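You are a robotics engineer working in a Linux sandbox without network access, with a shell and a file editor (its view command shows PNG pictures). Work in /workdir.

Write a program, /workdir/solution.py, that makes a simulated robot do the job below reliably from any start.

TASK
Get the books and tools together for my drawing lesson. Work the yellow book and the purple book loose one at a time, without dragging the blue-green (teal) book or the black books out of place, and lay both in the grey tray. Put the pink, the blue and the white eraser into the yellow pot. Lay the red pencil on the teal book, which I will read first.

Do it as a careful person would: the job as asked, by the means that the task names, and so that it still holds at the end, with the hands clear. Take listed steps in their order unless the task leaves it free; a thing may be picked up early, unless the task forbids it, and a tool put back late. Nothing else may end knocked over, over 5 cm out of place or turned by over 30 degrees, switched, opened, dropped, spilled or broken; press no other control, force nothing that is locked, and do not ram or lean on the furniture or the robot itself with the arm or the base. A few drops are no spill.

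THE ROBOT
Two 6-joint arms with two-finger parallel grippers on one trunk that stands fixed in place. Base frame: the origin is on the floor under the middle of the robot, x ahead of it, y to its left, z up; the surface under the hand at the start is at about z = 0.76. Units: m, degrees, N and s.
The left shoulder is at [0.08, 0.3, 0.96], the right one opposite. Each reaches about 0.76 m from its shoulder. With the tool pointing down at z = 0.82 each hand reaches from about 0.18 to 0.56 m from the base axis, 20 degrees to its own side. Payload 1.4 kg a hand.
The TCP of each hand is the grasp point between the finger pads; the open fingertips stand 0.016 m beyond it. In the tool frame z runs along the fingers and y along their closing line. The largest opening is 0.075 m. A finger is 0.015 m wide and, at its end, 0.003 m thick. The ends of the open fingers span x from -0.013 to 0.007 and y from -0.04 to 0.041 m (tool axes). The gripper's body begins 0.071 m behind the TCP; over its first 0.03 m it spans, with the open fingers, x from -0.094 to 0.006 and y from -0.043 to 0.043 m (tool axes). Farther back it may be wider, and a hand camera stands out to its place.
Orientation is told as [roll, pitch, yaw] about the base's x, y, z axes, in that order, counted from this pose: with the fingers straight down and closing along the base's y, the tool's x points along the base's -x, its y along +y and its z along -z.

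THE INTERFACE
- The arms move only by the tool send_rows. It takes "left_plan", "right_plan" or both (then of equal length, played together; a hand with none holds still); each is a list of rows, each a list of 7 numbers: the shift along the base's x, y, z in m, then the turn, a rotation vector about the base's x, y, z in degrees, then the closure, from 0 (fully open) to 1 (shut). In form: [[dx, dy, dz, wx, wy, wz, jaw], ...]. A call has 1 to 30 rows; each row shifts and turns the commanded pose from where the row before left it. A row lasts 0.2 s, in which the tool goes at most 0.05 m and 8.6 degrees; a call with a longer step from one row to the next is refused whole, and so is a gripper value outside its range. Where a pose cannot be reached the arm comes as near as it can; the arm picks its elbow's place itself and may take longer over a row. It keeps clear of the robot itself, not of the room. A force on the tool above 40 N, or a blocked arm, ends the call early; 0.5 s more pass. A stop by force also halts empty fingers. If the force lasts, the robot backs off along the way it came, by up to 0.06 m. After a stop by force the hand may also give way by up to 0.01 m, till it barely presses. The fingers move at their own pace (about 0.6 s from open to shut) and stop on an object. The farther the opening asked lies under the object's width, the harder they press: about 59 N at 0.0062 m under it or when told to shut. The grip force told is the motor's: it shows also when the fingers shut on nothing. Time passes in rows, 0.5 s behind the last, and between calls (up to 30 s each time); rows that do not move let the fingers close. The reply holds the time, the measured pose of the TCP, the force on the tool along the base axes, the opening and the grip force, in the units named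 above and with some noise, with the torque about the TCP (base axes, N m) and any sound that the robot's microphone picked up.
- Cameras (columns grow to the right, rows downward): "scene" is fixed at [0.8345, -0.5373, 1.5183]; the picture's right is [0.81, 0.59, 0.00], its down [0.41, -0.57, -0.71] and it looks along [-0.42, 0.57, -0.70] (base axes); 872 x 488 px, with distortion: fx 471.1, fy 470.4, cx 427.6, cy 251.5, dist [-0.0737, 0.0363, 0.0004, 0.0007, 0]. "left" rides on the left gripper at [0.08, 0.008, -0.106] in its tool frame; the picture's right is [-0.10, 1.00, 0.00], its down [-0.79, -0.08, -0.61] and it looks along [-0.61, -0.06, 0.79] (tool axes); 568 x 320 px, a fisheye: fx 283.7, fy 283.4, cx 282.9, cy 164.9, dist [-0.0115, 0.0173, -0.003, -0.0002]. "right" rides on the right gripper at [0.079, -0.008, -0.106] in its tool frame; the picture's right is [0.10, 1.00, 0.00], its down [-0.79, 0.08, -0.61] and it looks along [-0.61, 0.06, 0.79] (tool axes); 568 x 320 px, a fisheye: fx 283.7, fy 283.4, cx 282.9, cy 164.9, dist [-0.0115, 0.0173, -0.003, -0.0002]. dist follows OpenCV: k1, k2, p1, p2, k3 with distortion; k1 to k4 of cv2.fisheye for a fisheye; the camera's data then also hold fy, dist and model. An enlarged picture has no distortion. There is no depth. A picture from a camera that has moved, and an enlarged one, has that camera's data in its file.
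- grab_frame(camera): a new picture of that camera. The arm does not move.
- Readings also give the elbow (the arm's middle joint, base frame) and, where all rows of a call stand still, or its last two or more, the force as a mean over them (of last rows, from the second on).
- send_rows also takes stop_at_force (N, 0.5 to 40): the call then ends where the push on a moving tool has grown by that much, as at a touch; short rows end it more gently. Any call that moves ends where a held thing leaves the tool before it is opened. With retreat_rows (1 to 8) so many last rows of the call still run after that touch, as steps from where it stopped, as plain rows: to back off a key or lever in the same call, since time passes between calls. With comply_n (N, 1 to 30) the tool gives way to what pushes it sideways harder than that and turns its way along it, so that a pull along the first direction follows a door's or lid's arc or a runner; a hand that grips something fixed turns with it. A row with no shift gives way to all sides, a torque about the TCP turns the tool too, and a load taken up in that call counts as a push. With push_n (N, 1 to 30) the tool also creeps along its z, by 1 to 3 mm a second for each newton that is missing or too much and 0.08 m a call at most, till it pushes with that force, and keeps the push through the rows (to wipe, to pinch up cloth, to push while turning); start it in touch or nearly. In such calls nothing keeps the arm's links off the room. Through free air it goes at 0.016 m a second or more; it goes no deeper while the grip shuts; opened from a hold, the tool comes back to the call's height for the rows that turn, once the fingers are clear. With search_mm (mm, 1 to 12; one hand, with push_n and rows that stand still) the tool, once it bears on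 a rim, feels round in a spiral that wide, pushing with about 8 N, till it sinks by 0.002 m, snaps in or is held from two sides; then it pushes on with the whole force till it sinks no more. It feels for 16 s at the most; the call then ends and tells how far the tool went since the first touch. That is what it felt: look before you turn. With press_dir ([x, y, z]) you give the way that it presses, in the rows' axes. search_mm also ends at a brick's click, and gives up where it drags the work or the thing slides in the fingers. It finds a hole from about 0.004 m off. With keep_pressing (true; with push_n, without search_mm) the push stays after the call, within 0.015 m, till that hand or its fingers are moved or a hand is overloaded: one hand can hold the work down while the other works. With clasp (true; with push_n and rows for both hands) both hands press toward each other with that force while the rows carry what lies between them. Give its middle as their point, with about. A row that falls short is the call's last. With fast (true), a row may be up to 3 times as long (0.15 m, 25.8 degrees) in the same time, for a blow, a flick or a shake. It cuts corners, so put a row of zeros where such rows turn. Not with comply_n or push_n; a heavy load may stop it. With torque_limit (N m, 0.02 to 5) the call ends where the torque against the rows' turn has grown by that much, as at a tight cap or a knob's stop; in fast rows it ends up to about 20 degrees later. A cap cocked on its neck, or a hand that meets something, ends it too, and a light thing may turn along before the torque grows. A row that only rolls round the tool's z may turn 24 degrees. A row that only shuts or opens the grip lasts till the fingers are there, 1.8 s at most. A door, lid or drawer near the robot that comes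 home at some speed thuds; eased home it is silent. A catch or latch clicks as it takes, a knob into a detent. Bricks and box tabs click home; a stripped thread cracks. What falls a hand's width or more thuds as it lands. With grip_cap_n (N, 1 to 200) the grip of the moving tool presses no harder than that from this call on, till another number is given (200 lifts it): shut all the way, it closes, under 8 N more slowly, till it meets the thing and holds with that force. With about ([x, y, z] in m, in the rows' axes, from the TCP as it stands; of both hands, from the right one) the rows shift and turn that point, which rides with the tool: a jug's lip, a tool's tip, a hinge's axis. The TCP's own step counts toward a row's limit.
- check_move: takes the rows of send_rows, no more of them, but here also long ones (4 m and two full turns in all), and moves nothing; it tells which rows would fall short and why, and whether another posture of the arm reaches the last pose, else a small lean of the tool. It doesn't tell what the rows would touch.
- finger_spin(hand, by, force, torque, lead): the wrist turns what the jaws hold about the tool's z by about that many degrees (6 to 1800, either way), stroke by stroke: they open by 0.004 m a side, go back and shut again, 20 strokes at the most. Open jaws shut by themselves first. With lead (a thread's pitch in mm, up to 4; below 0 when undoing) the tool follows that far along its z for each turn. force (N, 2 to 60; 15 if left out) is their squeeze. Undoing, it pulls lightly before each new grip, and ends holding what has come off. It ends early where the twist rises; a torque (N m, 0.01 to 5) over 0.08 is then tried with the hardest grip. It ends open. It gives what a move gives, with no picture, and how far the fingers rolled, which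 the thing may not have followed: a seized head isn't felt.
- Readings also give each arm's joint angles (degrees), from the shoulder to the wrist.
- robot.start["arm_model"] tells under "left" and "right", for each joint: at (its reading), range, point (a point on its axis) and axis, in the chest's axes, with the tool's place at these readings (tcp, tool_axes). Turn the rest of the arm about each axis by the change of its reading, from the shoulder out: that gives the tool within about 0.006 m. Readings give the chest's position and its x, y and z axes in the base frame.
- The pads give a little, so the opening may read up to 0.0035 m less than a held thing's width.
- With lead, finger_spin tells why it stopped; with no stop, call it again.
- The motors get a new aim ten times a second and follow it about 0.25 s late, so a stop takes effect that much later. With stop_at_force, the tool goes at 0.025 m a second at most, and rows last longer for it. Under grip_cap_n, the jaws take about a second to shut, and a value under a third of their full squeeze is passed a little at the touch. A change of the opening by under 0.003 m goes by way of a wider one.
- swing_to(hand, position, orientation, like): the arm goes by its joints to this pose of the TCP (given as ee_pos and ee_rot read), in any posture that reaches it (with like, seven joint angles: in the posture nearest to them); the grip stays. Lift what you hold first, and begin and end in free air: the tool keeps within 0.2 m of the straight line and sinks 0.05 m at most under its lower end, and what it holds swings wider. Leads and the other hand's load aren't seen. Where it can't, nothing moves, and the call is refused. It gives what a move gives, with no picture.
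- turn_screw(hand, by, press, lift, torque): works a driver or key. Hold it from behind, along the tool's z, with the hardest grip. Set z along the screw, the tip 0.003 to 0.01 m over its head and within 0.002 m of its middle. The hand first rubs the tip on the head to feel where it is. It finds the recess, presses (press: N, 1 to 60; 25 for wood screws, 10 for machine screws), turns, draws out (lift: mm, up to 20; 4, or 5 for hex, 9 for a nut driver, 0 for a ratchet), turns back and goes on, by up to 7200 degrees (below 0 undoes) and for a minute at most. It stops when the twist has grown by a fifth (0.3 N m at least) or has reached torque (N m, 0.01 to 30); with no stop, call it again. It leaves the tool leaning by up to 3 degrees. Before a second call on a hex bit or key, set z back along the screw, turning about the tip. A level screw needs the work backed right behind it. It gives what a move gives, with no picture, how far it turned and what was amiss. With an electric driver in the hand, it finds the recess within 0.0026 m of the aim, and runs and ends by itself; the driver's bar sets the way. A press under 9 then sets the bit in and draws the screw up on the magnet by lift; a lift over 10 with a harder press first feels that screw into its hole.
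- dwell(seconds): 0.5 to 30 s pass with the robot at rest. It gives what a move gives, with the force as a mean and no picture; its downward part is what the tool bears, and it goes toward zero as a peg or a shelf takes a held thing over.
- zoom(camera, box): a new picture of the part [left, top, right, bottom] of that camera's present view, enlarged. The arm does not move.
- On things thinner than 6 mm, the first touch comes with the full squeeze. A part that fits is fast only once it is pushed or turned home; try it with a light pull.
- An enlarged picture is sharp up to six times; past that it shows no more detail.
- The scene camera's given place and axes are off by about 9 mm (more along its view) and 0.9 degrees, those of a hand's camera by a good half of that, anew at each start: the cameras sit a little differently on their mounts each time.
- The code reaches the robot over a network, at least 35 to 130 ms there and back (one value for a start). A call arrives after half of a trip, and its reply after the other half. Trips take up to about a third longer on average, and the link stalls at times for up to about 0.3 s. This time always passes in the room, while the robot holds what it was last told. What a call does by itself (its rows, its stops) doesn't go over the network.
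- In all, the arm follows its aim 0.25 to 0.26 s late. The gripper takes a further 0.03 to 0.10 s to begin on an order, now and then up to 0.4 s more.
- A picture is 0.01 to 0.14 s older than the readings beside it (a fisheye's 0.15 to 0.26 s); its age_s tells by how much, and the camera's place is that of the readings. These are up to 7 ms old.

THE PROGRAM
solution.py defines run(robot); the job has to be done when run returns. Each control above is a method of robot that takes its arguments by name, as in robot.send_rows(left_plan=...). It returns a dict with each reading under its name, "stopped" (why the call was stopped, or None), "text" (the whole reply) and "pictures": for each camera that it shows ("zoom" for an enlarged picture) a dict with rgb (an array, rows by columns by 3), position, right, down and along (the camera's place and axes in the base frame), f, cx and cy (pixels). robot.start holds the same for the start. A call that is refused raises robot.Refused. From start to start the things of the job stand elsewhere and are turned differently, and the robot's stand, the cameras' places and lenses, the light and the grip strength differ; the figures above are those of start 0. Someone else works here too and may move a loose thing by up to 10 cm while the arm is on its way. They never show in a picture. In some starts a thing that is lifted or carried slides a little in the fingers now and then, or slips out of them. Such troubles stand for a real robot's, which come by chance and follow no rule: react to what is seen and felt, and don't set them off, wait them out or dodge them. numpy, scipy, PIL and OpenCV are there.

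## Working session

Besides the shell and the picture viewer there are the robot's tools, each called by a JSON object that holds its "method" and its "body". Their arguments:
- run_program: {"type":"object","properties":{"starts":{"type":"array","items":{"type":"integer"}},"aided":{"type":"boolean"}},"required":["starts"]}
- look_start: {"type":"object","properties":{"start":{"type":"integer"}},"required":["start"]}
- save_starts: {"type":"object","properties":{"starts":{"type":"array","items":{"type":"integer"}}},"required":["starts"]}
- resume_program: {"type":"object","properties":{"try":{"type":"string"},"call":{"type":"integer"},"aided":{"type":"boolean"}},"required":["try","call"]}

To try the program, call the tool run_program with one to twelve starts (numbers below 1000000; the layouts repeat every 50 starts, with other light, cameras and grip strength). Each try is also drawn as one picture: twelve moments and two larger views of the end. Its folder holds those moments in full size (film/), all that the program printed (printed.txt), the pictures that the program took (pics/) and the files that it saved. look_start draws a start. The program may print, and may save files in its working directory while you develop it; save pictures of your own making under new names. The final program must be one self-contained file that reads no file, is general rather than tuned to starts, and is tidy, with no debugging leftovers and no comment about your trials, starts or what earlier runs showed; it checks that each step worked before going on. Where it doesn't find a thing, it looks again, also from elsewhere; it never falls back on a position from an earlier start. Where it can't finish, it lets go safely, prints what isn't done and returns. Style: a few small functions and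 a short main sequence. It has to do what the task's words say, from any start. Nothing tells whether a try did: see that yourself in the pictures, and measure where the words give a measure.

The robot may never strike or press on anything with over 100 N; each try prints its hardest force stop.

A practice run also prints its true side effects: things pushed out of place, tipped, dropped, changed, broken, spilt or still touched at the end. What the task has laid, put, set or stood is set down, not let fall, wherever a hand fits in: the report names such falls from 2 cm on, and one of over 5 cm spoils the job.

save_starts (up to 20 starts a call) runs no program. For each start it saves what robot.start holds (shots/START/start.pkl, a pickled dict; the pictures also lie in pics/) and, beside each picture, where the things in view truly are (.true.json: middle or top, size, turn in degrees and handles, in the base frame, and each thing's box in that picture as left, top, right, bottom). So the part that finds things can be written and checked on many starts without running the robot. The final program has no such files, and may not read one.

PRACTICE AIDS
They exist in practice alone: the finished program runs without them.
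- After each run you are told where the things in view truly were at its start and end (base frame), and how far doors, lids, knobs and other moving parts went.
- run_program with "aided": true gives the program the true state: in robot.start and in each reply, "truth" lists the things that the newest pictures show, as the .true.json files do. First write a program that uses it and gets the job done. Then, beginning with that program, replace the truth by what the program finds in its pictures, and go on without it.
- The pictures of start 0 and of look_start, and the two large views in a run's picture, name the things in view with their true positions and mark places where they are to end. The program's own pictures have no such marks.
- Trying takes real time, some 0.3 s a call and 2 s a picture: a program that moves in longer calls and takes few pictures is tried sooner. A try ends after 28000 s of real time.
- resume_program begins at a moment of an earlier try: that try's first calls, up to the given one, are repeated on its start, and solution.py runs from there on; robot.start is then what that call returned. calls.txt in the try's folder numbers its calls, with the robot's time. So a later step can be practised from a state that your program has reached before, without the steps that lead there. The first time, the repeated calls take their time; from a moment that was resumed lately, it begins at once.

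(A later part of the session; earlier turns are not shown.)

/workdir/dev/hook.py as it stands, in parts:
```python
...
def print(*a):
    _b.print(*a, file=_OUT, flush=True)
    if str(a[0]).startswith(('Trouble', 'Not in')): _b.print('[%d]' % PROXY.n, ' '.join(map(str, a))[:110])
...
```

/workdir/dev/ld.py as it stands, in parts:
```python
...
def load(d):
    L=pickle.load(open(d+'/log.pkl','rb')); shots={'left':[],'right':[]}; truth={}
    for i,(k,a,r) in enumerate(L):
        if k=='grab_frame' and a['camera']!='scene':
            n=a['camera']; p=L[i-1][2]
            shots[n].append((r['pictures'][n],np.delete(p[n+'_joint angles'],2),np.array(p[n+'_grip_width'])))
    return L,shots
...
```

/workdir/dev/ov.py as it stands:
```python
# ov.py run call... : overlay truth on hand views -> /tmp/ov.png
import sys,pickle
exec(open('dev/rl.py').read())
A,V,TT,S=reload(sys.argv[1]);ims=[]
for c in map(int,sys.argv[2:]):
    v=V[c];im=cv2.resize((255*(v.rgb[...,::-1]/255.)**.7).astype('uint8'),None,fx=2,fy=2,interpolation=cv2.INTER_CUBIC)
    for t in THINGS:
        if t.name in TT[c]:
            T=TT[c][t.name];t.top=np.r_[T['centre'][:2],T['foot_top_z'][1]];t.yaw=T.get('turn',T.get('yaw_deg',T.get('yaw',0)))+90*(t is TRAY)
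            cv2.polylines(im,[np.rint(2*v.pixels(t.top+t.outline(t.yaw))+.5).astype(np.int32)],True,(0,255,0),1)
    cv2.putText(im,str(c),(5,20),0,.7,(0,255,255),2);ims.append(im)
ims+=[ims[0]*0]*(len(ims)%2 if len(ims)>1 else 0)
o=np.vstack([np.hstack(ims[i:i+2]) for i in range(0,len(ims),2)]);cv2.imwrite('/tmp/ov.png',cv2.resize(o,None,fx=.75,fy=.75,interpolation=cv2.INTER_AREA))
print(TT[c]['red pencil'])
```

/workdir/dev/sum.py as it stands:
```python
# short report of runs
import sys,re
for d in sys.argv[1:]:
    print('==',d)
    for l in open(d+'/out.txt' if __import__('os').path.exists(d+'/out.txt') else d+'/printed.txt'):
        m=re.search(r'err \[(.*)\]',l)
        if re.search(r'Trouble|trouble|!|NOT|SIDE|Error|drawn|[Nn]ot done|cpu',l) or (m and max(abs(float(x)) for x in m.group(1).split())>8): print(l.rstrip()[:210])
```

```bash
cd /workdir; cat > dev/chk.py <<'EOF'
# final state + unintended motions from aided logs
import sys,pickle,numpy as np
for d in sys.argv[1:]:
    L=[l for l in pickle.load(open(d+'/log.pkl','rb')) if l[0]!='note'];last={};ref={};ev=[];F=[]
    for i,(k,a,r) in enumerate(L):
        for t in r.get('truth',[]):
            n=t['name']
            if n=='book':
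                if t['size'][2]>.23: continue
                n='book%.2f'%t['centre'][2]
            if n=='colour pencil': continue
            last[n]=t;ref.setdefault(n,t['centre']);m=np.subtract(t['centre'],ref[n])
            if np.abs(m).max()>.0025:
                ref[n]=t['centre']
                if 'eraser' not in n and n!='two B pencil': ev.append('%d %s %s'%(i,n[-4:],(m*1000).round().astype(int).tolist()))
        if k=='send_rows':
            h='left' if 'left_plan' in a else 'right';F.append((round(np.linalg.norm(r[h+'_contact_force'])),i))
    P=np.array(last['pencil pot']['centre'])
    print(d[5:],'erasers',[(round(np.linalg.norm((last[n]['centre']-P)[:2])*1000),last[n]['foot_top_z'][1]) for n in('big eraser','small eraser','eraser')],'F',sorted(F)[-2:],'; '.join(ev))
EOF
python dev/chk.py runs/023_* runs/022_start{21,28,11,34}; python dev/sum.py runs/023_* | cut -c1-160
```

```text
023_start3 erasers [(4, 0.778), (2, 0.789), (4, 0.801)] F [(10, 98), (14, 171)] 
023_start62 erasers [(4, 0.778), (5, 0.789), (4, 0.801)] F [(13, 298), (16, 220)] 
023_start7 erasers [(4, 0.778), (3, 0.789), (5, 0.801)] F [(9, 333), (11, 310)] 
023_start80 erasers [(4, 0.778), (4, 0.789), (11, 0.801)] F [(13, 152), (13, 268)] 
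023_start82 erasers [(5, 0.778), (9, 0.789), (1, 0.801)] F [(13, 40), (15, 261)] 194  pot [-5, -30, 0]
023_start86 erasers [(2, 0.778), (23, 0.776), (5, 0.79)] F [(10, 52), (14, 243)] 
023_start87 erasers [(4, 0.778), (6, 0.789), (22, 0.785)] F [(11, 127), (13, 129)] 
023_start88 erasers [(4, 0.778), (28, 0.783), (13, 0.79)] F [(12, 102), (13, 150)] 
022_start21 erasers [(3, 0.778), (6, 0.789), (12, 0.801)] F [(11, 164), (13, 204)] 
022_start28 erasers [(4, 0.778), (3, 0.789), (11, 0.801)] F [(9, 76), (9, 264)] 150 tray [3, 0, 0]
022_start11 erasers [(2, 0.778), (4, 0.789), (20, 0.785)] F [(12, 170), (14, 126)] 
022_start34 erasers [(1, 0.778), (6, 0.789), (11, 0.801)] F [(10, 183), (12, 147)] 
== runs/023_start3
   [210] NOT SEEN blue eraser 0.37 [ 0.297 -0.143  0.771] 45.4 err [-42. 121.   0.]
Trouble: the blue eraser has moved
   [210] trouble rows 13 w 0.0359 f [0.6, 0.0, 2.2] | blue eraser [0.339, -0.264, 0.765] [0.76, 0.771]
cpu 30
== runs/023_start62
   [61] seen pot 0.39 [ 0.403 -0.183  0.86 ] 0 err [ 1. 10.  0.]
   [61] seen red pencil 0.60 [0.422 0.162 0.767] 118.2 err [-9.  3.  0.]
   [67] seen tray 0.41 [ 0.616 -0.036  0.825] 89.9 err [-4. 14.  0.]
   [119] NOT SEEN tray 0.31 [ 0.616 -0.034  0.825] 89.9 err [-4. 16.  0.]
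   [122] seen tray 0.35 [ 0.616 -0.034  0.825] 89.9 err [-4. 16.  0.]
cpu 30
== runs/023_start7
   [88] seen yellow book 0.68 [0.494 0.154 0.93 ] 90.0 err [ 0. -9.  0.]
cpu 30
== runs/023_start80
cpu 30
== runs/023_start82
   [171] NOT SEEN pink eraser SIDE 0.16 [ 0.394 -0.005  0.783] -1.3 err [100.  10.  10.]
Trouble: the pink eraser has moved
   [171] trouble rows 14 w 0.0409 f [0.3, -0.4, 1.9] | pink eraser [0.294, -0.015, 0.766] [0.76, 0.773]
  ! 183 check_move ["right hand would fall short: row 10 (row 10: the arm would meet the robot's body; short by 0.042 m and 0.0 degrees; no clear posture reache
cpu 31
== runs/023_start86
Trouble: the red pencil is not in the fingers
   [318] trouble rows 7 w 0.0000 f [-0.4, -0.6, -1.7]
cpu 31
== runs/023_start87
cpu 28
== runs/023_start88
   [61] NOT SEEN pink eraser 0.46 [0.462 0.184 0.773] 141.3 err [-7.  2.  0.]
   [112] seen yellow book 0.69 [ 0.642 -0.044  0.798] 90.0 err [-10.   1.   0.]
  ! 207 send_rows ['stopped in row 7 (right hand): the held thing left the tool; the commanded pose is now the measured one']
Trouble: stopped in row 7 (right hand): the held thing left the tool; the commanded pose is now the measured one
   [209] trouble rows 7 w 0.0000 f [0.3, 0.0, -0.9] | pink eraser [0.344, 0.0, 0.766] [0.76, 0.773]
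cpu 32
```

```bash
cd /workdir; awk '/\[171\]/,/\[200\]/' runs/023_start82/out.txt | head -20 | cut -c1-330; python dev/det.py runs/023_start82 193 195; python dev/ov.py runs/023_start62 64 67 116 119 > /dev/null
```

```text
   [171] NOT SEEN pink eraser SIDE 0.16 [ 0.394 -0.005  0.783] -1.3 err [100.  10.  10.]
Trouble: the pink eraser has moved
   [171] trouble rows 14 w 0.0409 f [0.3, -0.4, 1.9] | pink eraser [0.294, -0.015, 0.766] [0.76, 0.773]
   [179] seen pot 0.62 [ 0.308 -0.108  0.86 ] 0 err [2. 2. 0.]
   [182] seen pink eraser 0.69 [ 0.294 -0.011  0.773] 178.3 err [0. 4. 0.]
  ! 183 check_move ["right hand would fall short: row 10 (row 10: the arm would meet the robot's body; short by 0.042 m and 0.0 degrees; no clear posture reaches the last pose from here; it does with the tool turned by [-"]
   grasp right [ 0.294 -0.011  0.76 ] [178.254 -10.      8.      0.023] room 0.018
   [187] seen pink eraser 0.86 [ 0.293 -0.011  0.773] 178.3 err [-1.  4.  0.]
   [190] touch 4 4.5 rows 6 w 0.0409 f [-3.5, -0.3, 7.6]
   [191] down [ 1. -1. -4.] rows 3 w 0.0412 f [-2.0, 0.1, 3.7]
   [193] picked rows 6 w 0.0232 f [-0.5, -3.9, -1.9] | pink eraser [0.288, -0.011, 0.816] [0.808, 0.823]
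   [198] seen pot 0.33 [ 0.304 -0.135  0.86 ] 0 err [3. 5. 0.]
   [201] seen pot 0.44 [ 0.303 -0.138  0.86 ] 0 err [2. 2. 0.]
   [207] deep [-1. -0. 33.] rows 3 w 0.0232 f [-0.2, -0.5, -0.2] | pink eraser [0.303, -0.138, 0.82] [0.798, 0.842] | pot [0.301, -0.14, 0.81] [0.76, 0.86]
   wall 0.5
   [212] out rows 10 w 0.0000 f [-0.1, -1.4, -3.5] | pink eraser [0.304, -0.136, 0.771] [0.765, 0.778]
   [218] seen pot 0.49 [ 0.303 -0.138  0.86 ] 0 err [2. 2. 0.]
   [221] seen blue eraser 0.84 [ 0.285 -0.238  0.771] 155.2 err [-2.  2.  0.]
   grasp right [ 0.285 -0.238  0.76 ] [335.176 -10.      0.      0.018] room 0.018
   [225] seen blue eraser 0.83 [ 0.285 -0.238  0.771] 157.6 err [-2.  2.  0.]
193 right 6 sum [-6.5  7.2 58. ] meas [281.7  -0.3 831.8] chain [281.6  -0.4 831.6] true [286.2  -8.  833. ] f [-0.5, -3.9, -1.9]  {}
        cmd [283.5   2.3 837. ]
194 right 30 sum [-48.5 -48.   80. ] meas [233.3 -45.7 916.2] chain [233.5 -45.5 916. ] true [237.  -46.9 920.6] f [-1.2, -0.7, -0.7]  {}
        cmd [235.  -45.7 916.9]
195 right 30 sum [ 65.4 -60.8   1. ] meas [ 299.1 -106.1  916.3] chain [ 298.9 -106.1  916.1] true [ 299.8 -109.7  916.5] f [3.0, 2.1, 0.5]  {}
        cmd [ 300.4 -106.5  917.9]
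```

View /tmp/ov.png

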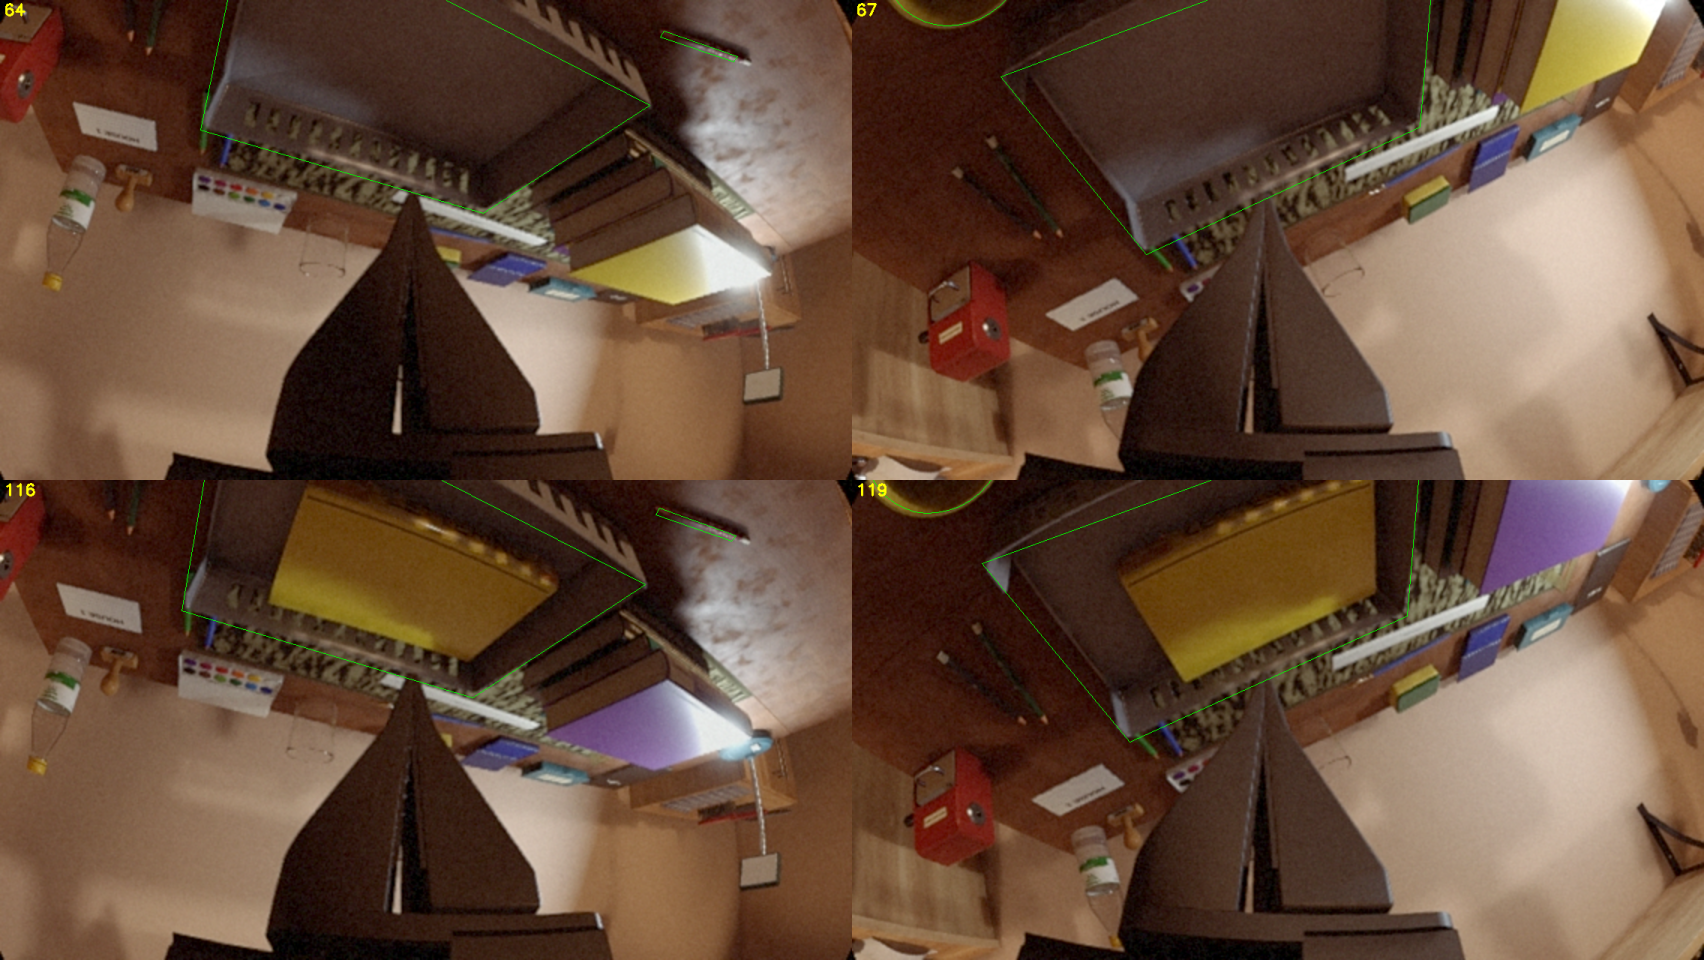

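```bash
cd /workdir; wc -l src/*.py; cat src/a_base.py src/b_calib.py
```

```text
  308 src/a_base.py
   73 src/b_calib.py
  122 src/c_find.py
   82 src/d_look.py
  122 src/e_books.py
  153 src/f_small.py
   55 src/g_main.py
  915 total
"""Gets a drawing lesson ready: two books into the tray, three erasers into the pot, the red pencil onto the teal book."""
from collections import namedtuple
from contextlib import suppress
from copy import copy
from itertools import combinations, product

import cv2
import numpy as np
from scipy.optimize import approx_fprime

TABLE = 0.76
CLEAR = 0.965  # a height that clears everything on the desk
X, Y, Z = np.eye(3)
DOWN = np.diag([-1.0, 1.0, -1.0])
OPEN = 0.075
TIP = 0.014  # how far the fingertips stand beyond the TCP
APEXES = np.array([[0.0066, y, 0.01] for y in (-0.0388, 0, 0.0388)])  # the tips that the camera sees, open and shut
ERRORS = np.repeat([0.5, 3, 0.004, 0.3, 0.003], 3)  # usual errors: arm and wrist zeros, camera's place and turn, tool's place
HOME = np.array([0, 27, 93, 60, 90, 0])
STIFFNESS = np.array([80, 72, 75, 10, 10, 10])  # of the joints' motors, N m per radian
FLEX = 1.3  # degrees that a joint bends unread under the arm's own weight, per m of lever


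class Failed(Exception):
    """A step did not work."""


# ---------------------------------------------------------------- geometry

def turn(axis, degrees):
    return cv2.Rodrigues(axis * np.radians(degrees))[0]


def rotation(start, end):
    """The rotation vector, in degrees, from one set of axes to another."""
    return np.degrees(cv2.Rodrigues(end @ start.T)[0][:, 0])


def unit(v):
    return v / np.linalg.norm(v, axis=-1, keepdims=True)


def wrap(degrees, period=360):
    return (degrees + period / 2) % period - period / 2


def along(heading):
    return turn(Z, heading) @ X


def bearing(v):
    return np.degrees(np.arctan2(v[1], v[0]))


def eased(steps):
    """What follows the first of these steps, smoothed so that it starts and ends softly."""
    padded = np.array([steps[0], *steps, steps[-1], steps[-1]])
    return (padded[:-2] + padded[1:-1] + padded[2:]) / 3


def aim(heading, pitch, roll=0):
    """Tool axes with the fingers pointing along a heading, pitched down and rolled about themselves."""
    return turn(Z, heading) @ turn(Y, pitch - 90) @ turn(Z, roll) @ DOWN


class Pose(namedtuple("Pose", "position axes opening weight lever", defaults=(None, 0, 0))):
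    """A place for the tool, with the opening to take there and a weight that hangs at a lever from it."""

    def moved(self, shift):
        return self._replace(position=self.position + shift)

    def hand(self, width):
        """Points all over the hand, the wrist and the camera."""
        parts = [*hand_parts(width), box((-0.1, 0.03), (-0.04, 0.04), (-0.095, -0.2)), box((0, 0.1), (-0.025, 0.025), (-0.1, -0.15))]
        points = np.vstack([np.linspace(part[:, None], part, 7).reshape(-1, 3) for part in parts])
        return self.position + points @ self.axes.T

    def high(self, clear=CLEAR):
        return self.moved(Z * max(0, clear - self.hand(OPEN)[:, 2].min()))


def box(*spans):
    return np.array(list(product(*spans)))


def hand_parts(width):
    """Corner points, in the tool frame, of the two fingers and of the gripper's body."""
    finger = np.array([[0.007, 0, TIP], [0.007, 0.003, TIP], [-0.007, 0, TIP], [-0.007, 0.003, TIP],
                       [0.008, 0.031, -0.055], [-0.03, 0.031, -0.055], [-0.065, 0.004, -0.055], [0.008, 0.004, -0.07]])
    finger = finger + Y * width / 2
    half = max(0.046, width / 2 + 0.031)
    return [finger, finger * [1, -1, 1], box((-0.094, 0.008), (-half, half), (-0.066, -0.09))]


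class View:
    """A picture and the place it was taken from."""

    def __init__(self, pic):
        self.pic, self.rgb = pic, pic["rgb"]
        self.position = np.array(pic["position"], float)
        self.axes = np.array([pic["right"], pic["down"], pic["along"]], float).T
        self.lens = np.array([[pic["f"], 0, pic["cx"]], [0, pic.get("fy", pic["f"]), pic["cy"]], [0, 0, 1]])
        self.clear = np.ones(self.rgb.shape[:2], np.uint8)

    def pixels(self, points):
        x, y, z = np.moveaxis((points - self.position) @ self.axes, -1, 0)
        r, k = np.hypot(x, y) + 1e-9, self.pic.get("dist", np.zeros(4))
        if self.pic.get("model") == "fisheye":
            a = np.arctan2(r, z)
            a = a * np.polyval([k[3], k[2], k[1], k[0], 1], np.minimum(a * a, 2))
        else:
            a = r / np.maximum(z, 1e-3)
            a = a * np.polyval([k[1], k[0], 1], np.minimum(a * a, 2))
        return np.stack([x * a / r, y * a / r], -1) * self.lens.diagonal()[:2] + self.lens[:2, 2]

    def rays(self, pixels):
        """Directions, in the camera's axes, through pixels of a hand camera."""
        flat = cv2.fisheye.undistortPoints(np.array(pixels, float)[None], self.lens, np.array(self.pic["dist"]))[0]
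        return unit(np.c_[flat, np.ones(len(flat))])

    def hide(self, points, margin=5):
        """Marks the part of the picture that a convex body covers."""
        hull = cv2.convexHull(self.pixels(points).astype(np.int32))
        cv2.fillConvexPoly(self.clear, hull, 0)
        cv2.polylines(self.clear, [hull], True, 0, 2 * margin)


# ---------------------------------------------------------------- arms

class Arm:
    """One arm. Its poses are (position, axes) of the true tool: the readings corrected by the calibration."""

    def __init__(self, robot, name):
        self.robot, self.name, self.reply = robot, name, robot.start
        model, chest = robot.start["arm_model"][name], np.array(robot.start["chest position"])
        self.at, self.range, points, axes = (np.delete(model[k], 2, 0) for k in ("at", "range", "point", "axis"))
        self.points, self.axes = points + chest, unit(axes)
        self.tool = model["tcp"] + chest, np.array(model["tool_axes"]).T
        self.range += [2, -2]
        self.range[2, 0] = 36  # with the elbow any straighter, the force readings go wild
        self.zero, self.mount, self.shift = np.zeros(6), np.zeros(6), np.zeros(3)
        self.command, self.opening = self.joints(), OPEN
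        self.taken = None  # the small thing that it took last, and the grasp

    def read(self, key):
        return np.array(self.reply[f"{self.name}_{key}"])

    def joints(self):
        return np.delete(self.read("joint angles"), 2)

    def chain(self, q, shift=0):
        """The tool's position and axes, and the joints' points and axes, at these angles."""
        rot, points, axes = np.eye(3), [], []
        for angle, point, axis in zip(q - self.at, self.points, self.axes):
            step = turn(axis, angle)
            points.append(rot @ point + shift)
            axes.append(rot @ axis)
            rot, shift = rot @ step, shift + rot @ (point - step @ point)
        return rot @ self.tool[0] + shift, rot @ self.tool[1], np.array(points), np.array(axes)

    def true_chain(self, q):
        _, _, points, axes = self.chain(q)
        flex = -FLEX * np.cross(axes, points[4] - points)[:, 2] * [0, 1, 1, 0, 0, 0]
        return self.chain(q + self.zero + flex, self.shift)

    def correct(self, zero, mount, offset):
        """Sets the joints' zeros, the camera's mount and how far off the tool is in the home posture."""
        self.zero, self.mount = zero, mount
        self.shift = self.shift + offset + self.chain(HOME)[0] - self.true_chain(HOME)[0]

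    def pose(self):
        return Pose(*self.true_chain(self.joints())[:2])

    def solve(self, pose):
        """Joint readings that come nearest to a pose, and by how much they miss it."""
        q, (low, high) = HOME, self.range.T
        for _ in range(40):
            p, rot, points, pivots = self.true_chain(q)
            error = np.r_[pose.position - p, 0.1 * np.radians(rotation(rot, pose.axes))]
            slope = np.vstack([np.cross(pivots, p - points).T, 0.1 * pivots.T])
            for _ in range(2):
                step = np.degrees(np.linalg.solve(slope.T @ slope + 1e-4 * np.eye(6), slope.T @ error))
                slope = slope * ~((q <= low) & (step < 0) | (q >= high) & (step > 0))
            if np.abs(step).max() < 0.02:
                break
            q = np.clip(q + step * min(1, 25 / np.abs(step).max()), low, high)
        return q, np.linalg.norm(error)

    def reaches(self, *poses):
        return all(self.solve(pose)[1] < 0.001 for pose in poses)

    def brace(self, pose):
        """The joint command under which the soft arm sags into the pose with its load."""
        q = self.solve(pose)[0]
        _, _, points, pivots = self.true_chain(q)
        torque = pose.weight * np.cross(pivots, pose.position + pose.lever - points)[:, 2]
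        return np.clip(q + np.degrees(torque / STIFFNESS), *self.range.T)

    def plan(self, path, openings):
        """One row for each set of joint angles."""
        poses = [self.chain(q) for q in [self.command, *path]]
        closures = np.clip(1 - np.divide(openings, OPEN), 0, 1)
        rows = [np.r_[b[0] - a[0], rotation(a[1], b[1]), jaw].tolist() for a, b, jaw in zip(poses, poses[1:], closures)]
        return {f"{self.name}_plan": rows}

    def clears_body(self, *poses):
        path = [*np.linspace(self.command, self.brace(poses[0].high()), 9)[1:], *map(self.brace, poses)]
        return "robot's body" not in self.robot.check_move(**self.plan(path, [self.opening] * len(path)))["text"]

    def play(self, path, openings, **options):
        self.reply = self.robot.send_rows(**self.plan(path, openings), **options)
        self.command, self.opening = path[-1], openings[-1]
        note(command=(self.name, self.command))  #DBG
        why = self.reply["stopped"]
        if why or "out of reach" in self.reply["text"]:
            self.stay()
            raise Failed(why or f"the {self.name} arm does not reach")

    def stay(self):
        """Makes the place where the arm has come to rest its command."""
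        self.reply = self.robot.dwell(seconds=0.5)
        self.command = self.joints()
        note(command=(self.name, self.command))  #DBG
        with suppress(self.robot.Refused):
            self.robot.swing_to(hand=self.name, position=self.read("ee_pos").tolist(), orientation=self.read("ee_rot").tolist())

    def ramp(self, start, end, step):
        """Joint angles from start to end, with the tool's steps no longer than given."""
        for n in range(1, 200):
            path = np.linspace(start, end, n + 1)
            poses = [self.chain(q) for q in path]
            if all(np.linalg.norm(b[0] - a[0]) < step and np.linalg.norm(rotation(a[1], b[1])) < 8 for a, b in zip(poses, poses[1:])):
                return list(path[1:])

    def go(self, *poses, step=0.04, at_once=False):
        """Moves through these poses, each as nearly as the arm can take it; with at_once, in a single call."""
        path, openings = [self.command], [self.opening]
        for pose in poses:
            ramp = self.ramp(path[-1], self.brace(pose), step)
            path += ramp
            openings += list(np.linspace(openings[-1], openings[-1] if pose.opening is None else pose.opening, len(ramp) + 1)[1:])
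        path, openings = eased(path), eased(openings)
        if at_once and len(path) > 30 and step < 0.045:
            return self.go(*poses, step=step + 0.004, at_once=True)
        for i in range(0, len(path), 30):
            self.play(path[i:i + 30], openings[i:i + 30])

    def settle(self, *poses, step=0.01, within=0.012):
        """Comes to rest at each pose in turn, trimming its aim against the joints' friction. Tells the last trim."""
        trim = np.zeros(3)
        for pose in poses:
            for _ in range(3):
                self.go(pose.moved(trim), step=step)
                error = pose.position - self.pose().position
                note(settle=(error, trim))  #DBG
                if np.linalg.norm(error) < 0.002:
                    break
                trim = np.clip(trim + 0.8 * error, -0.012, 0.012)
            if np.linalg.norm(error) > within:
                raise Failed(f"something is in the way of the {self.name} hand")
        return trim

    def touch_down(self, near, pose):
        """Goes by way of a near pose to a pose, and on down till the fingertips touch. There it eases off."""
        trim = self.settle(near)
        free = self.read("contact_force")[2]
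        for depth in np.arange(0.004, 0.028, 0.004):
            self.go(pose.moved(trim - depth * Z), step=0.008)
            height = self.pose().position[2] - pose.position[2]
            snap("touch %.0f %.1f" % (depth * 1000, height * 1000), False)  #DBG
            if height + depth > 0.006 or self.read("contact_force")[2] > free + 4:
                break
        self.go(pose.moved(trim + height * Z))

    def grip(self, opening, force=200):
        """Sets the fingers and tells the opening they come to."""
        self.play([self.command] * 2, [opening] * 2, grip_cap_n=force)
        return self.read("grip_width")

    def holds(self):
        return self.opening == 0 and self.read("grip_width") > 0.003

    def travel(self, pose, clear=CLEAR):
        """Goes to a pose over the top of everything on the desk."""
        start, end = (self.solve(p.high(clear))[0] for p in (self.pose(), pose))
        way = [Pose(*self.true_chain(q)[:2]).high(clear) for q in [start, *self.ramp(start, end, 0.037)]]
        self.go(*way, pose.high(clear), pose)

    def shoot(self):
        self.reply = self.robot.dwell(seconds=0.5)
        return self.robot.grab_frame(camera=self.name)["pictures"][self.name], self.joints(), self.read("grip_width")

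    def camera(self, pic, q, play=0):
        """The hand camera's view, put at its true place."""
        view = View(pic)
        (p0, rot0), (p, rot) = self.chain(q)[:2], self.true_chain(q + play)[:2]
        view.position = p + rot @ (rot0.T @ (view.position - p0) + self.mount[:3])
        view.axes = rot @ turn(self.mount[3:], 1) @ rot0.T @ view.axes
        return view

    def view(self, pic, q, width):
        view, (p, rot) = self.camera(pic, q), self.true_chain(q)[:2]
        for part in hand_parts(width):
            view.hide(p + part @ rot.T)
        return view

    def look(self):
        return self.view(*self.shoot())


# ---------------------------------------------------------------- calibration

def matched_rays(views):
    """Features seen in two views each: the two views' numbers, and the two rays in the cameras' axes."""
    sift, features, matches = cv2.SIFT_create(contrastThreshold=0.02), [], []
    for view in views:
        points, marks = sift.detectAndCompute(np.sqrt(255 * view.rgb.mean(2)).astype(np.uint8), view.clear)
        features.append((view.rays([p.pt for p in points]), marks))
    for i, j in combinations(range(len(views)), 2):
        pairs = cv2.BFMatcher().knnMatch(features[i][1], features[j][1], k=2)
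        pairs = [a for a, b in pairs if a.distance < 0.72 * b.distance]
        if len(pairs) >= 20:
            a, b = features[i][0][[p.queryIdx for p in pairs]], features[j][0][[p.trainIdx for p in pairs]]
            good = cv2.findEssentialMat(a[:, :2] / a[:, 2:], b[:, :2] / b[:, 2:], np.eye(3), cv2.RANSAC, 0.999, 0.004)[1]
            if good is not None and good.sum() >= 15:
                matches += [(i, j, a[k], b[k]) for k in np.flatnonzero(good)]
    if len(matches) < 100:
        raise Failed("the hand camera shows too little to calibrate the arm")
    return [np.array(column) for column in zip(*matches)]


def fingertips(shut, opened):
    """Pixels of the tips, from left to right, of an open finger, the shut pair and the other open finger."""
    change = np.log((opened.rgb + 15.0) / (shut.rgb + 15.0))[80:190, 150:420]
    change = np.linalg.norm(change - np.median(change, axis=(0, 1)), axis=2)
    count, labels, stats, _ = cv2.connectedComponentsWithStats(cv2.medianBlur((change > 0.45).astype(np.uint8), 3))
    if count < 4:
        raise Failed("the fingertips are not to be seen")
    tips = []
    for label in 1 + np.argsort(-stats[1:, cv2.CC_STAT_AREA])[:3]:
        rows, columns = np.nonzero(labels == label)
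        tips.append((150 + columns[rows < rows.min() + 3].mean(), 80 + rows.min()))
    return sorted(tips)


def ray_misfit(views, i, j, a, b):
    """In pixels: how far matched rays pass each other, and how far from the table top they meet."""
    places, axes = np.array([v.position for v in views]), np.array([v.axes for v in views])
    a, b = np.einsum("nij,nj->ni", axes[i], a), np.einsum("nij,nj->ni", axes[j], b)
    base = unit(places[j] - places[i])
    na, nb = np.cross(base, a), np.cross(base, b)
    on_table = places[i] + a * ((TABLE + 0.001 - places[i, 2]) / np.minimum(a[:, 2], -0.05))[:, None]
    return (283 * (na * b).sum(1) / np.sqrt((na * na + nb * nb).sum(1) + 1e-6),
            200 * (np.cross(unit(on_table - places[j]), b) * unit(na)).sum(1))


def calibrate(arms, shots, tips):
    """Fits the arms' errors so that the views agree with each other, with the table top and with the fingertips."""
    matches = matched_rays([arm.view(*shot) for arm, shot in shots])
    count = len(matches[0])

    def misfit(x):
        fingers = []
        for arm, errors in zip(arms, x[:30].reshape(2, 15) * ERRORS):
            arm.correct(*np.split(errors, [6, 12]))
            (pic, q, _), pixels = tips[arm]
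            p, rot = arm.true_chain(q)[:2]
            fingers += list(arm.camera(pic, q).pixels(p + APEXES @ rot.T) - pixels)
        backlash = x[30:].reshape(-1, 3) @ (0.12 * np.eye(6)[[0, 4, 5]])
        views = [arm.camera(pic, q, play) for (arm, (pic, q, _)), play in zip(shots, backlash)]
        return np.concatenate([*ray_misfit(views, *matches), *fingers])

    x = np.zeros(30 + 3 * len(shots))
    for scale in (15, 10, 5, 3, 2, 1, 1, 0.5, 0.5, 0.5):
        error, slope = misfit(x), approx_fprime(x, misfit, 1e-3)
        weight = np.repeat([1, scale < 3, 10], [count, count, 12]) / (scale ** 2 + error ** 2)
        x -= np.linalg.solve(weight * slope.T @ slope + np.eye(len(x)), weight * slope.T @ error + x)
    if np.median(np.abs(misfit(x)[:count])) > 1:
        raise Failed("the hand cameras' views do not agree")
    r = misfit(x); n = count  #DBG
    return n, np.median(np.abs(r[:n])), (np.abs(r[n:2*n]) < 1).mean(), r[2*n:], x[:30].reshape(2, 15) * ERRORS  #DBG
```

```bash
cd /workdir; cat src/c_find.py src/d_look.py
```

```text
# ---------------------------------------------------------------- finding things

class Thing:
    """A box or a can. Its colour is given as spans of warmth and of magenta; a match under least is not it."""

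    def __init__(self, name, size, warmth, magenta, least, can=False):
        self.name, self.size, self.spans, self.least, self.can = name, np.array(size), np.array([warmth, magenta]), least, can
        self.top, self.yaw = None, 0  # the middle of its top, and the heading of its length
        self.origin = None  # of a book: its spine as it lay on the pile

    def on_side(self):
        twin = copy(self)
        twin.size = self.size[[0, 2, 1]]
        return twin

    def outline(self, yaw):
        if self.can:
            return np.array([along(a) for a in range(0, 360, 10)]) * self.size[0] / 2
        return (np.array([[1, 1, 0], [1, -1, 0], [-1, -1, 0], [-1, 1, 0]]) * self.size / 2) @ turn(Z, yaw).T

    def corners(self):
        rim = self.top + self.outline(self.yaw)
        return np.vstack([rim, rim - Z * (self.top[2] - TABLE)])

    def likeness(self, rgb):
        """For each pixel, up to 0.5 where it has the thing's colour and down to -0.5 where not."""
        tint = np.log(blur(rgb, 0.6) + 1) @ [[1, 0.5], [-1, -1.5], [0, 1]]
        return np.clip(np.minimum(tint - self.spans[:, 0], self.spans[:, 1] - tint).min(2) / 0.15, -0.5, 0.5)

    def others(self, floor):
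        """The other things that rise above a floor."""
        return [other for other in THINGS if other.name != self.name and other.top is not None and other.top[2] > floor + 0.001]

    def juts_from(self, other):
        """How far the thing's outline stands out from another's, seen from above."""
        return max(other.distance(corner - Z) for corner in self.corners())

    def distance(self, points):
        """How far the nearest of these points is from the thing, or from whatever bears it."""
        local = (np.atleast_2d(points) - self.top) @ turn(Z, self.yaw)
        beside = np.hypot(*local.T[:2]) - self.size[0] / 2 if self.can else (np.abs(local) - self.size / 2)[:, :2].max(1)
        return np.maximum(beside, local[:, 2]).min()


YELLOW = Thing("yellow book", (0.236, 0.16, 0.034), (-0.3, 1.2), (-9, -0.35), 0.4)
PURPLE = Thing("purple book", (0.236, 0.16, 0.034), (-0.2, 1.2), (0.25, 9), 0.4)
TEAL = Thing("teal book", (0.22, 0.16, 0.034), (-9, -0.1), (-9, 0.1), 0.4)
TRAY = Thing("tray", (0.345, 0.255, 0.065), (0, 0.85), (-0.1, 0.25), 0.33)
POT = Thing("pot", (0.078, 0.078, 0.1), (-0.2, 1.6), (-9, -0.3), 0.27, can=True)
PINK = Thing("pink eraser", (0.06, 0.023, 0.013), (0.25, 1.4), (0.2, 0.55), 0.5)
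BLUE = Thing("blue eraser", (0.032, 0.018, 0.011), (-0.6, 0.45), (0.07, 0.35), 0.5)
WHITE = Thing("white eraser", (0.042, 0.02, 0.012), (-0.1, 0.6), (-0.2, 0.1), 0.5)
PENCIL = Thing("red pencil", (0.095, 0.008, 0.007), (0.35, 9), (0.18, 9), 0.5)  # its red part
ERASERS = PINK, BLUE, WHITE
THINGS = YELLOW, PURPLE, TEAL, TRAY, POT, *ERASERS, PENCIL


def blur(image, sigma):
    return cv2.GaussianBlur(image.astype(np.float32), (0, 0), sigma)


def edges(image, floor):
    """Edge directions as doubled angles, so that an edge counts alike whichever side is brighter."""
    gx, gy = np.gradient(np.atleast_3d(blur(image, 1)), axis=(0, 1))
    return np.dstack([(gx * gx - gy * gy).sum(2), (2 * gx * gy).sum(2)]) / ((gx * gx + gy * gy).sum(2) + floor ** 2)[..., None]


def evidence(thing, views, grid):
    """For a level grid of points, as a mean over the views: the edges there, and whether it has the thing's colour."""
    total, weights = 0, 1e-3
    for view in views:
        pixels = view.pixels(grid).astype(np.float32)
        rgb = cv2.remap(blur(view.rgb, 0.8), pixels, None, cv2.INTER_LINEAR)
        ray = view.position - grid
        weight = cv2.erode(cv2.remap(view.clear, pixels, None, cv2.INTER_NEAREST), np.ones((7, 7)))
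        weight = (weight * ray[..., 2] ** 2 / np.linalg.norm(ray, axis=2) ** 4)[..., None]
        total, weights = total + weight * np.dstack([edges(np.log(rgb + 6), 0.05), thing.likeness(rgb)]), weights + weight
    return np.dsplit((total / weights).astype(np.float32), [2])


def template(thing, yaw, cell, radius):
    """What evidence() gives for the thing, scaled so that a perfect match scores 1."""
    mask = np.zeros((8 * radius + 4,) * 2, np.float32)
    cv2.fillConvexPoly(mask, np.rint(4 * (thing.outline(yaw)[:, 1::-1] / cell + radius) + 1.5).astype(np.int32), 1)
    mask = cv2.resize(mask, None, fx=0.25, fy=0.25, interpolation=cv2.INTER_AREA)
    rim, border = edges(mask, 1), mask - blur(mask, 3)
    return rim / np.linalg.norm(rim, axis=2).sum(), border / border.clip(0).sum()


def match(thing, views, top, reach, coarse=1, near=None, by_colour=0.5):
    """The best score, place and yaw for the thing within reach of a point at the height of its top, and near a yaw."""
    for view, other in product(views, thing.others(top[2] - thing.size[2]) if thing.size[1] < 0.05 else []):
        view.hide(other.corners(), 2)
    cell = coarse * np.clip(thing.size[1] / 30, 0.002, 0.004)
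    step = np.degrees(2 * cell / thing.size[0])
    yaws = [0] if thing.can else np.arange(0, 180, step) if near is None else near + step * np.linspace(-4, 4, 13)
    radius = int(np.hypot(*thing.size[:2]) / 2 / cell) + 7
    steps = np.ceil(np.broadcast_to(reach, 2) / cell).astype(int)
    grid = np.stack(np.meshgrid(*(np.arange(-n, n + 1) for n in steps + radius), 0, indexing="ij"), -1)[:, :, 0]
    layers, scores = evidence(thing, views, top + cell * grid), []
    for yaw in yaws:
        shape, colour = (cv2.matchTemplate(*pair, cv2.TM_CCORR).clip(0) for pair in zip(layers, template(thing, yaw, cell, radius)))
        scores.append(shape ** (1 - by_colour) * colour ** by_colour)
    k, *best = np.unravel_index(np.argmax(scores), np.shape(scores))
    return np.max(scores), top + cell * np.r_[best - steps, 0], yaws[k]


def locate(thing, views, top, reach):
    """Searches for the thing, coarsely and then finely. Where it is found, its place is noted."""
    shapes = [thing, thing.on_side()] if thing in ERASERS else [thing]
    matches = [(*match(shape, views, top + Z * (shape.size[2] - thing.size[2]), reach), shape) for shape in shapes]
    score, place, yaw, shape = max(matches, key=lambda m: m[0])
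    if thing.can:  # its wall has the colour too, so only the edges tell where the rim is
        _, place, yaw = match(shape, views, place, 0.04, 0.5, by_colour=0)
    else:
        _, place, yaw = match(shape, views, place, 0.005 + thing.size[1] / 30, 0.5, yaw)
    if score > thing.least:
        thing.top, thing.yaw = np.r_[place[:2], top[2]], yaw
    seen(thing, score, place, len(views) * (1 if shape is thing else -1))  #DBG
    return score > thing.least


# ---------------------------------------------------------------- looking

SURVEY = {  # position, heading, pitch and roll of the tool
    "left": [((0.25, 0.2, 0.99), 0, 89, 0), ((0.33, 0.08, 1.0), -5, 87, 0), ((0.42, 0.05, 1.05), -30, 70, 0),
             ((0.42, 0.22, 1.13), 0, 62, 0), ((0.45, 0.25, 1.08), 20, 40, -90), ((0.48, 0.44, 1.02), 0, 65, -50),
             ((0.45, 0.35, 1.03), -10, 60, 50), ((0.42, 0.3, 1.08), 0, 42, 0)],
    "right": [((0.25, -0.3, 0.99), 0, 89, 0), ((0.36, -0.32, 1.0), 0, 89, 0), ((0.48, -0.28, 1.0), 15, 75, 50),
              ((0.42, -0.1, 1.03), 5, 77, 0), ((0.48, -0.12, 1.02), 15, 70, -45), ((0.56, -0.08, 0.99), 25, 45, -90),
              ((0.42, 0.12, 1.03), 35, 18, -90), ((0.44, 0.16, 1.06), 35, 33, -90), ((0.46, -0.15, 1.08), 5, 42, 0)]}


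def park(arm):
    side = np.sign(arm.points[0, 1])
    arm.travel(Pose(np.array([0.2, 0.52 * side, 0.99]), aim(55 * side, 85)))


def survey(arm):
    """Takes pictures all over the arm's side of the desk. The last one has the fingers against the wall."""
    shots = []
    for position, *angles in SURVEY[arm.name]:
        arm.travel(Pose(np.array(position), aim(*angles), 0))
        shots.append(arm.shoot())
    return shots


def get_bearings(arms):
    """Calibrates the arms and notes where the things are."""
    shots, tips = [], {}
    for arm in arms:
        start = arm.pose()
        arm.go(start.moved(0.03 * (Z - X)), start.moved((0.3 - start.position[0]) * X).high())
        shots += [(arm, shot) for shot in survey(arm)]
        arm.grip(OPEN)
        tips[arm] = shots[-1][1], fingertips(arm.view(*shots[-1][1]), arm.look())
        park(arm)
    calibrate(arms, shots, tips)
    for a in arms: print(a.name, a.zero.round(1), (a.mount[:3] * 1000).round(1), (a.shift * 1000).round(1)); note(cal=(a.name, a.zero, a.mount, a.shift))  #DBG
    views = [arm.view(*shot) for arm, shot in shots]
    for thing in YELLOW, TRAY, POT, *ERASERS, PENCIL:
        _, thing.top, thing.yaw = search_desk(thing, views)
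        seen(thing, _, thing.top, 17)  #DBG


def search_desk(thing, views):
    """The best match for the thing all over the desk; for a book, at any height of a pile."""
    if thing.size[1] < 0.1:
        return match(thing, views, np.array([0.4, -0.1, TABLE + thing.size[2]]), (0.22, 0.45))
    heights = TABLE + thing.size[2] * np.arange(1, 2 if thing is TRAY else 7)
    matches = [match(thing, views, np.array([0.58, 0.05, z]), (0.25, 0.35), 1.5) for z in heights]
    return max(matches, key=lambda m: m[0])


def viewpoint(arm, place, distance, roll):
    """A pose, as steep as the arm can take, from which the hand camera sees a place clear of the fingers."""
    target = np.array([0.08, 0, -0.106]) + distance * np.array([-0.31, 0, 0.95])
    for pitch in range(90, 20, -6):
        axes = aim(bearing(place - arm.points[0]) - roll / 4, pitch, roll)
        pose = Pose(place - axes @ target, axes, 0).high()
        if arm.reaches(pose):
            break
    return pose


def look_round(arm, thing, place):
    """Looks for the thing round a place, from up to three sides. Tells whether it is there."""
    views = []
    for roll in 0, -60, 50:
        arm.travel(viewpoint(arm, place, 0.32 + 0.2 * thing.size[1], roll))
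        views.append(arm.look())
        if len(views) > (thing.size[1] > 0.05) and locate(thing, views, place, 0.12):
            return True
    return False


def find(arm, thing):
    """Finds the thing anew: first round where it was last, then all over the desk."""
    if not look_round(arm, thing, thing.top):
        _, place, _ = search_desk(thing, [arm.view(*shot) for shot in survey(arm)])
        if not look_round(arm, thing, place):
            raise Failed(f"the {thing.name} is not to be seen")
```

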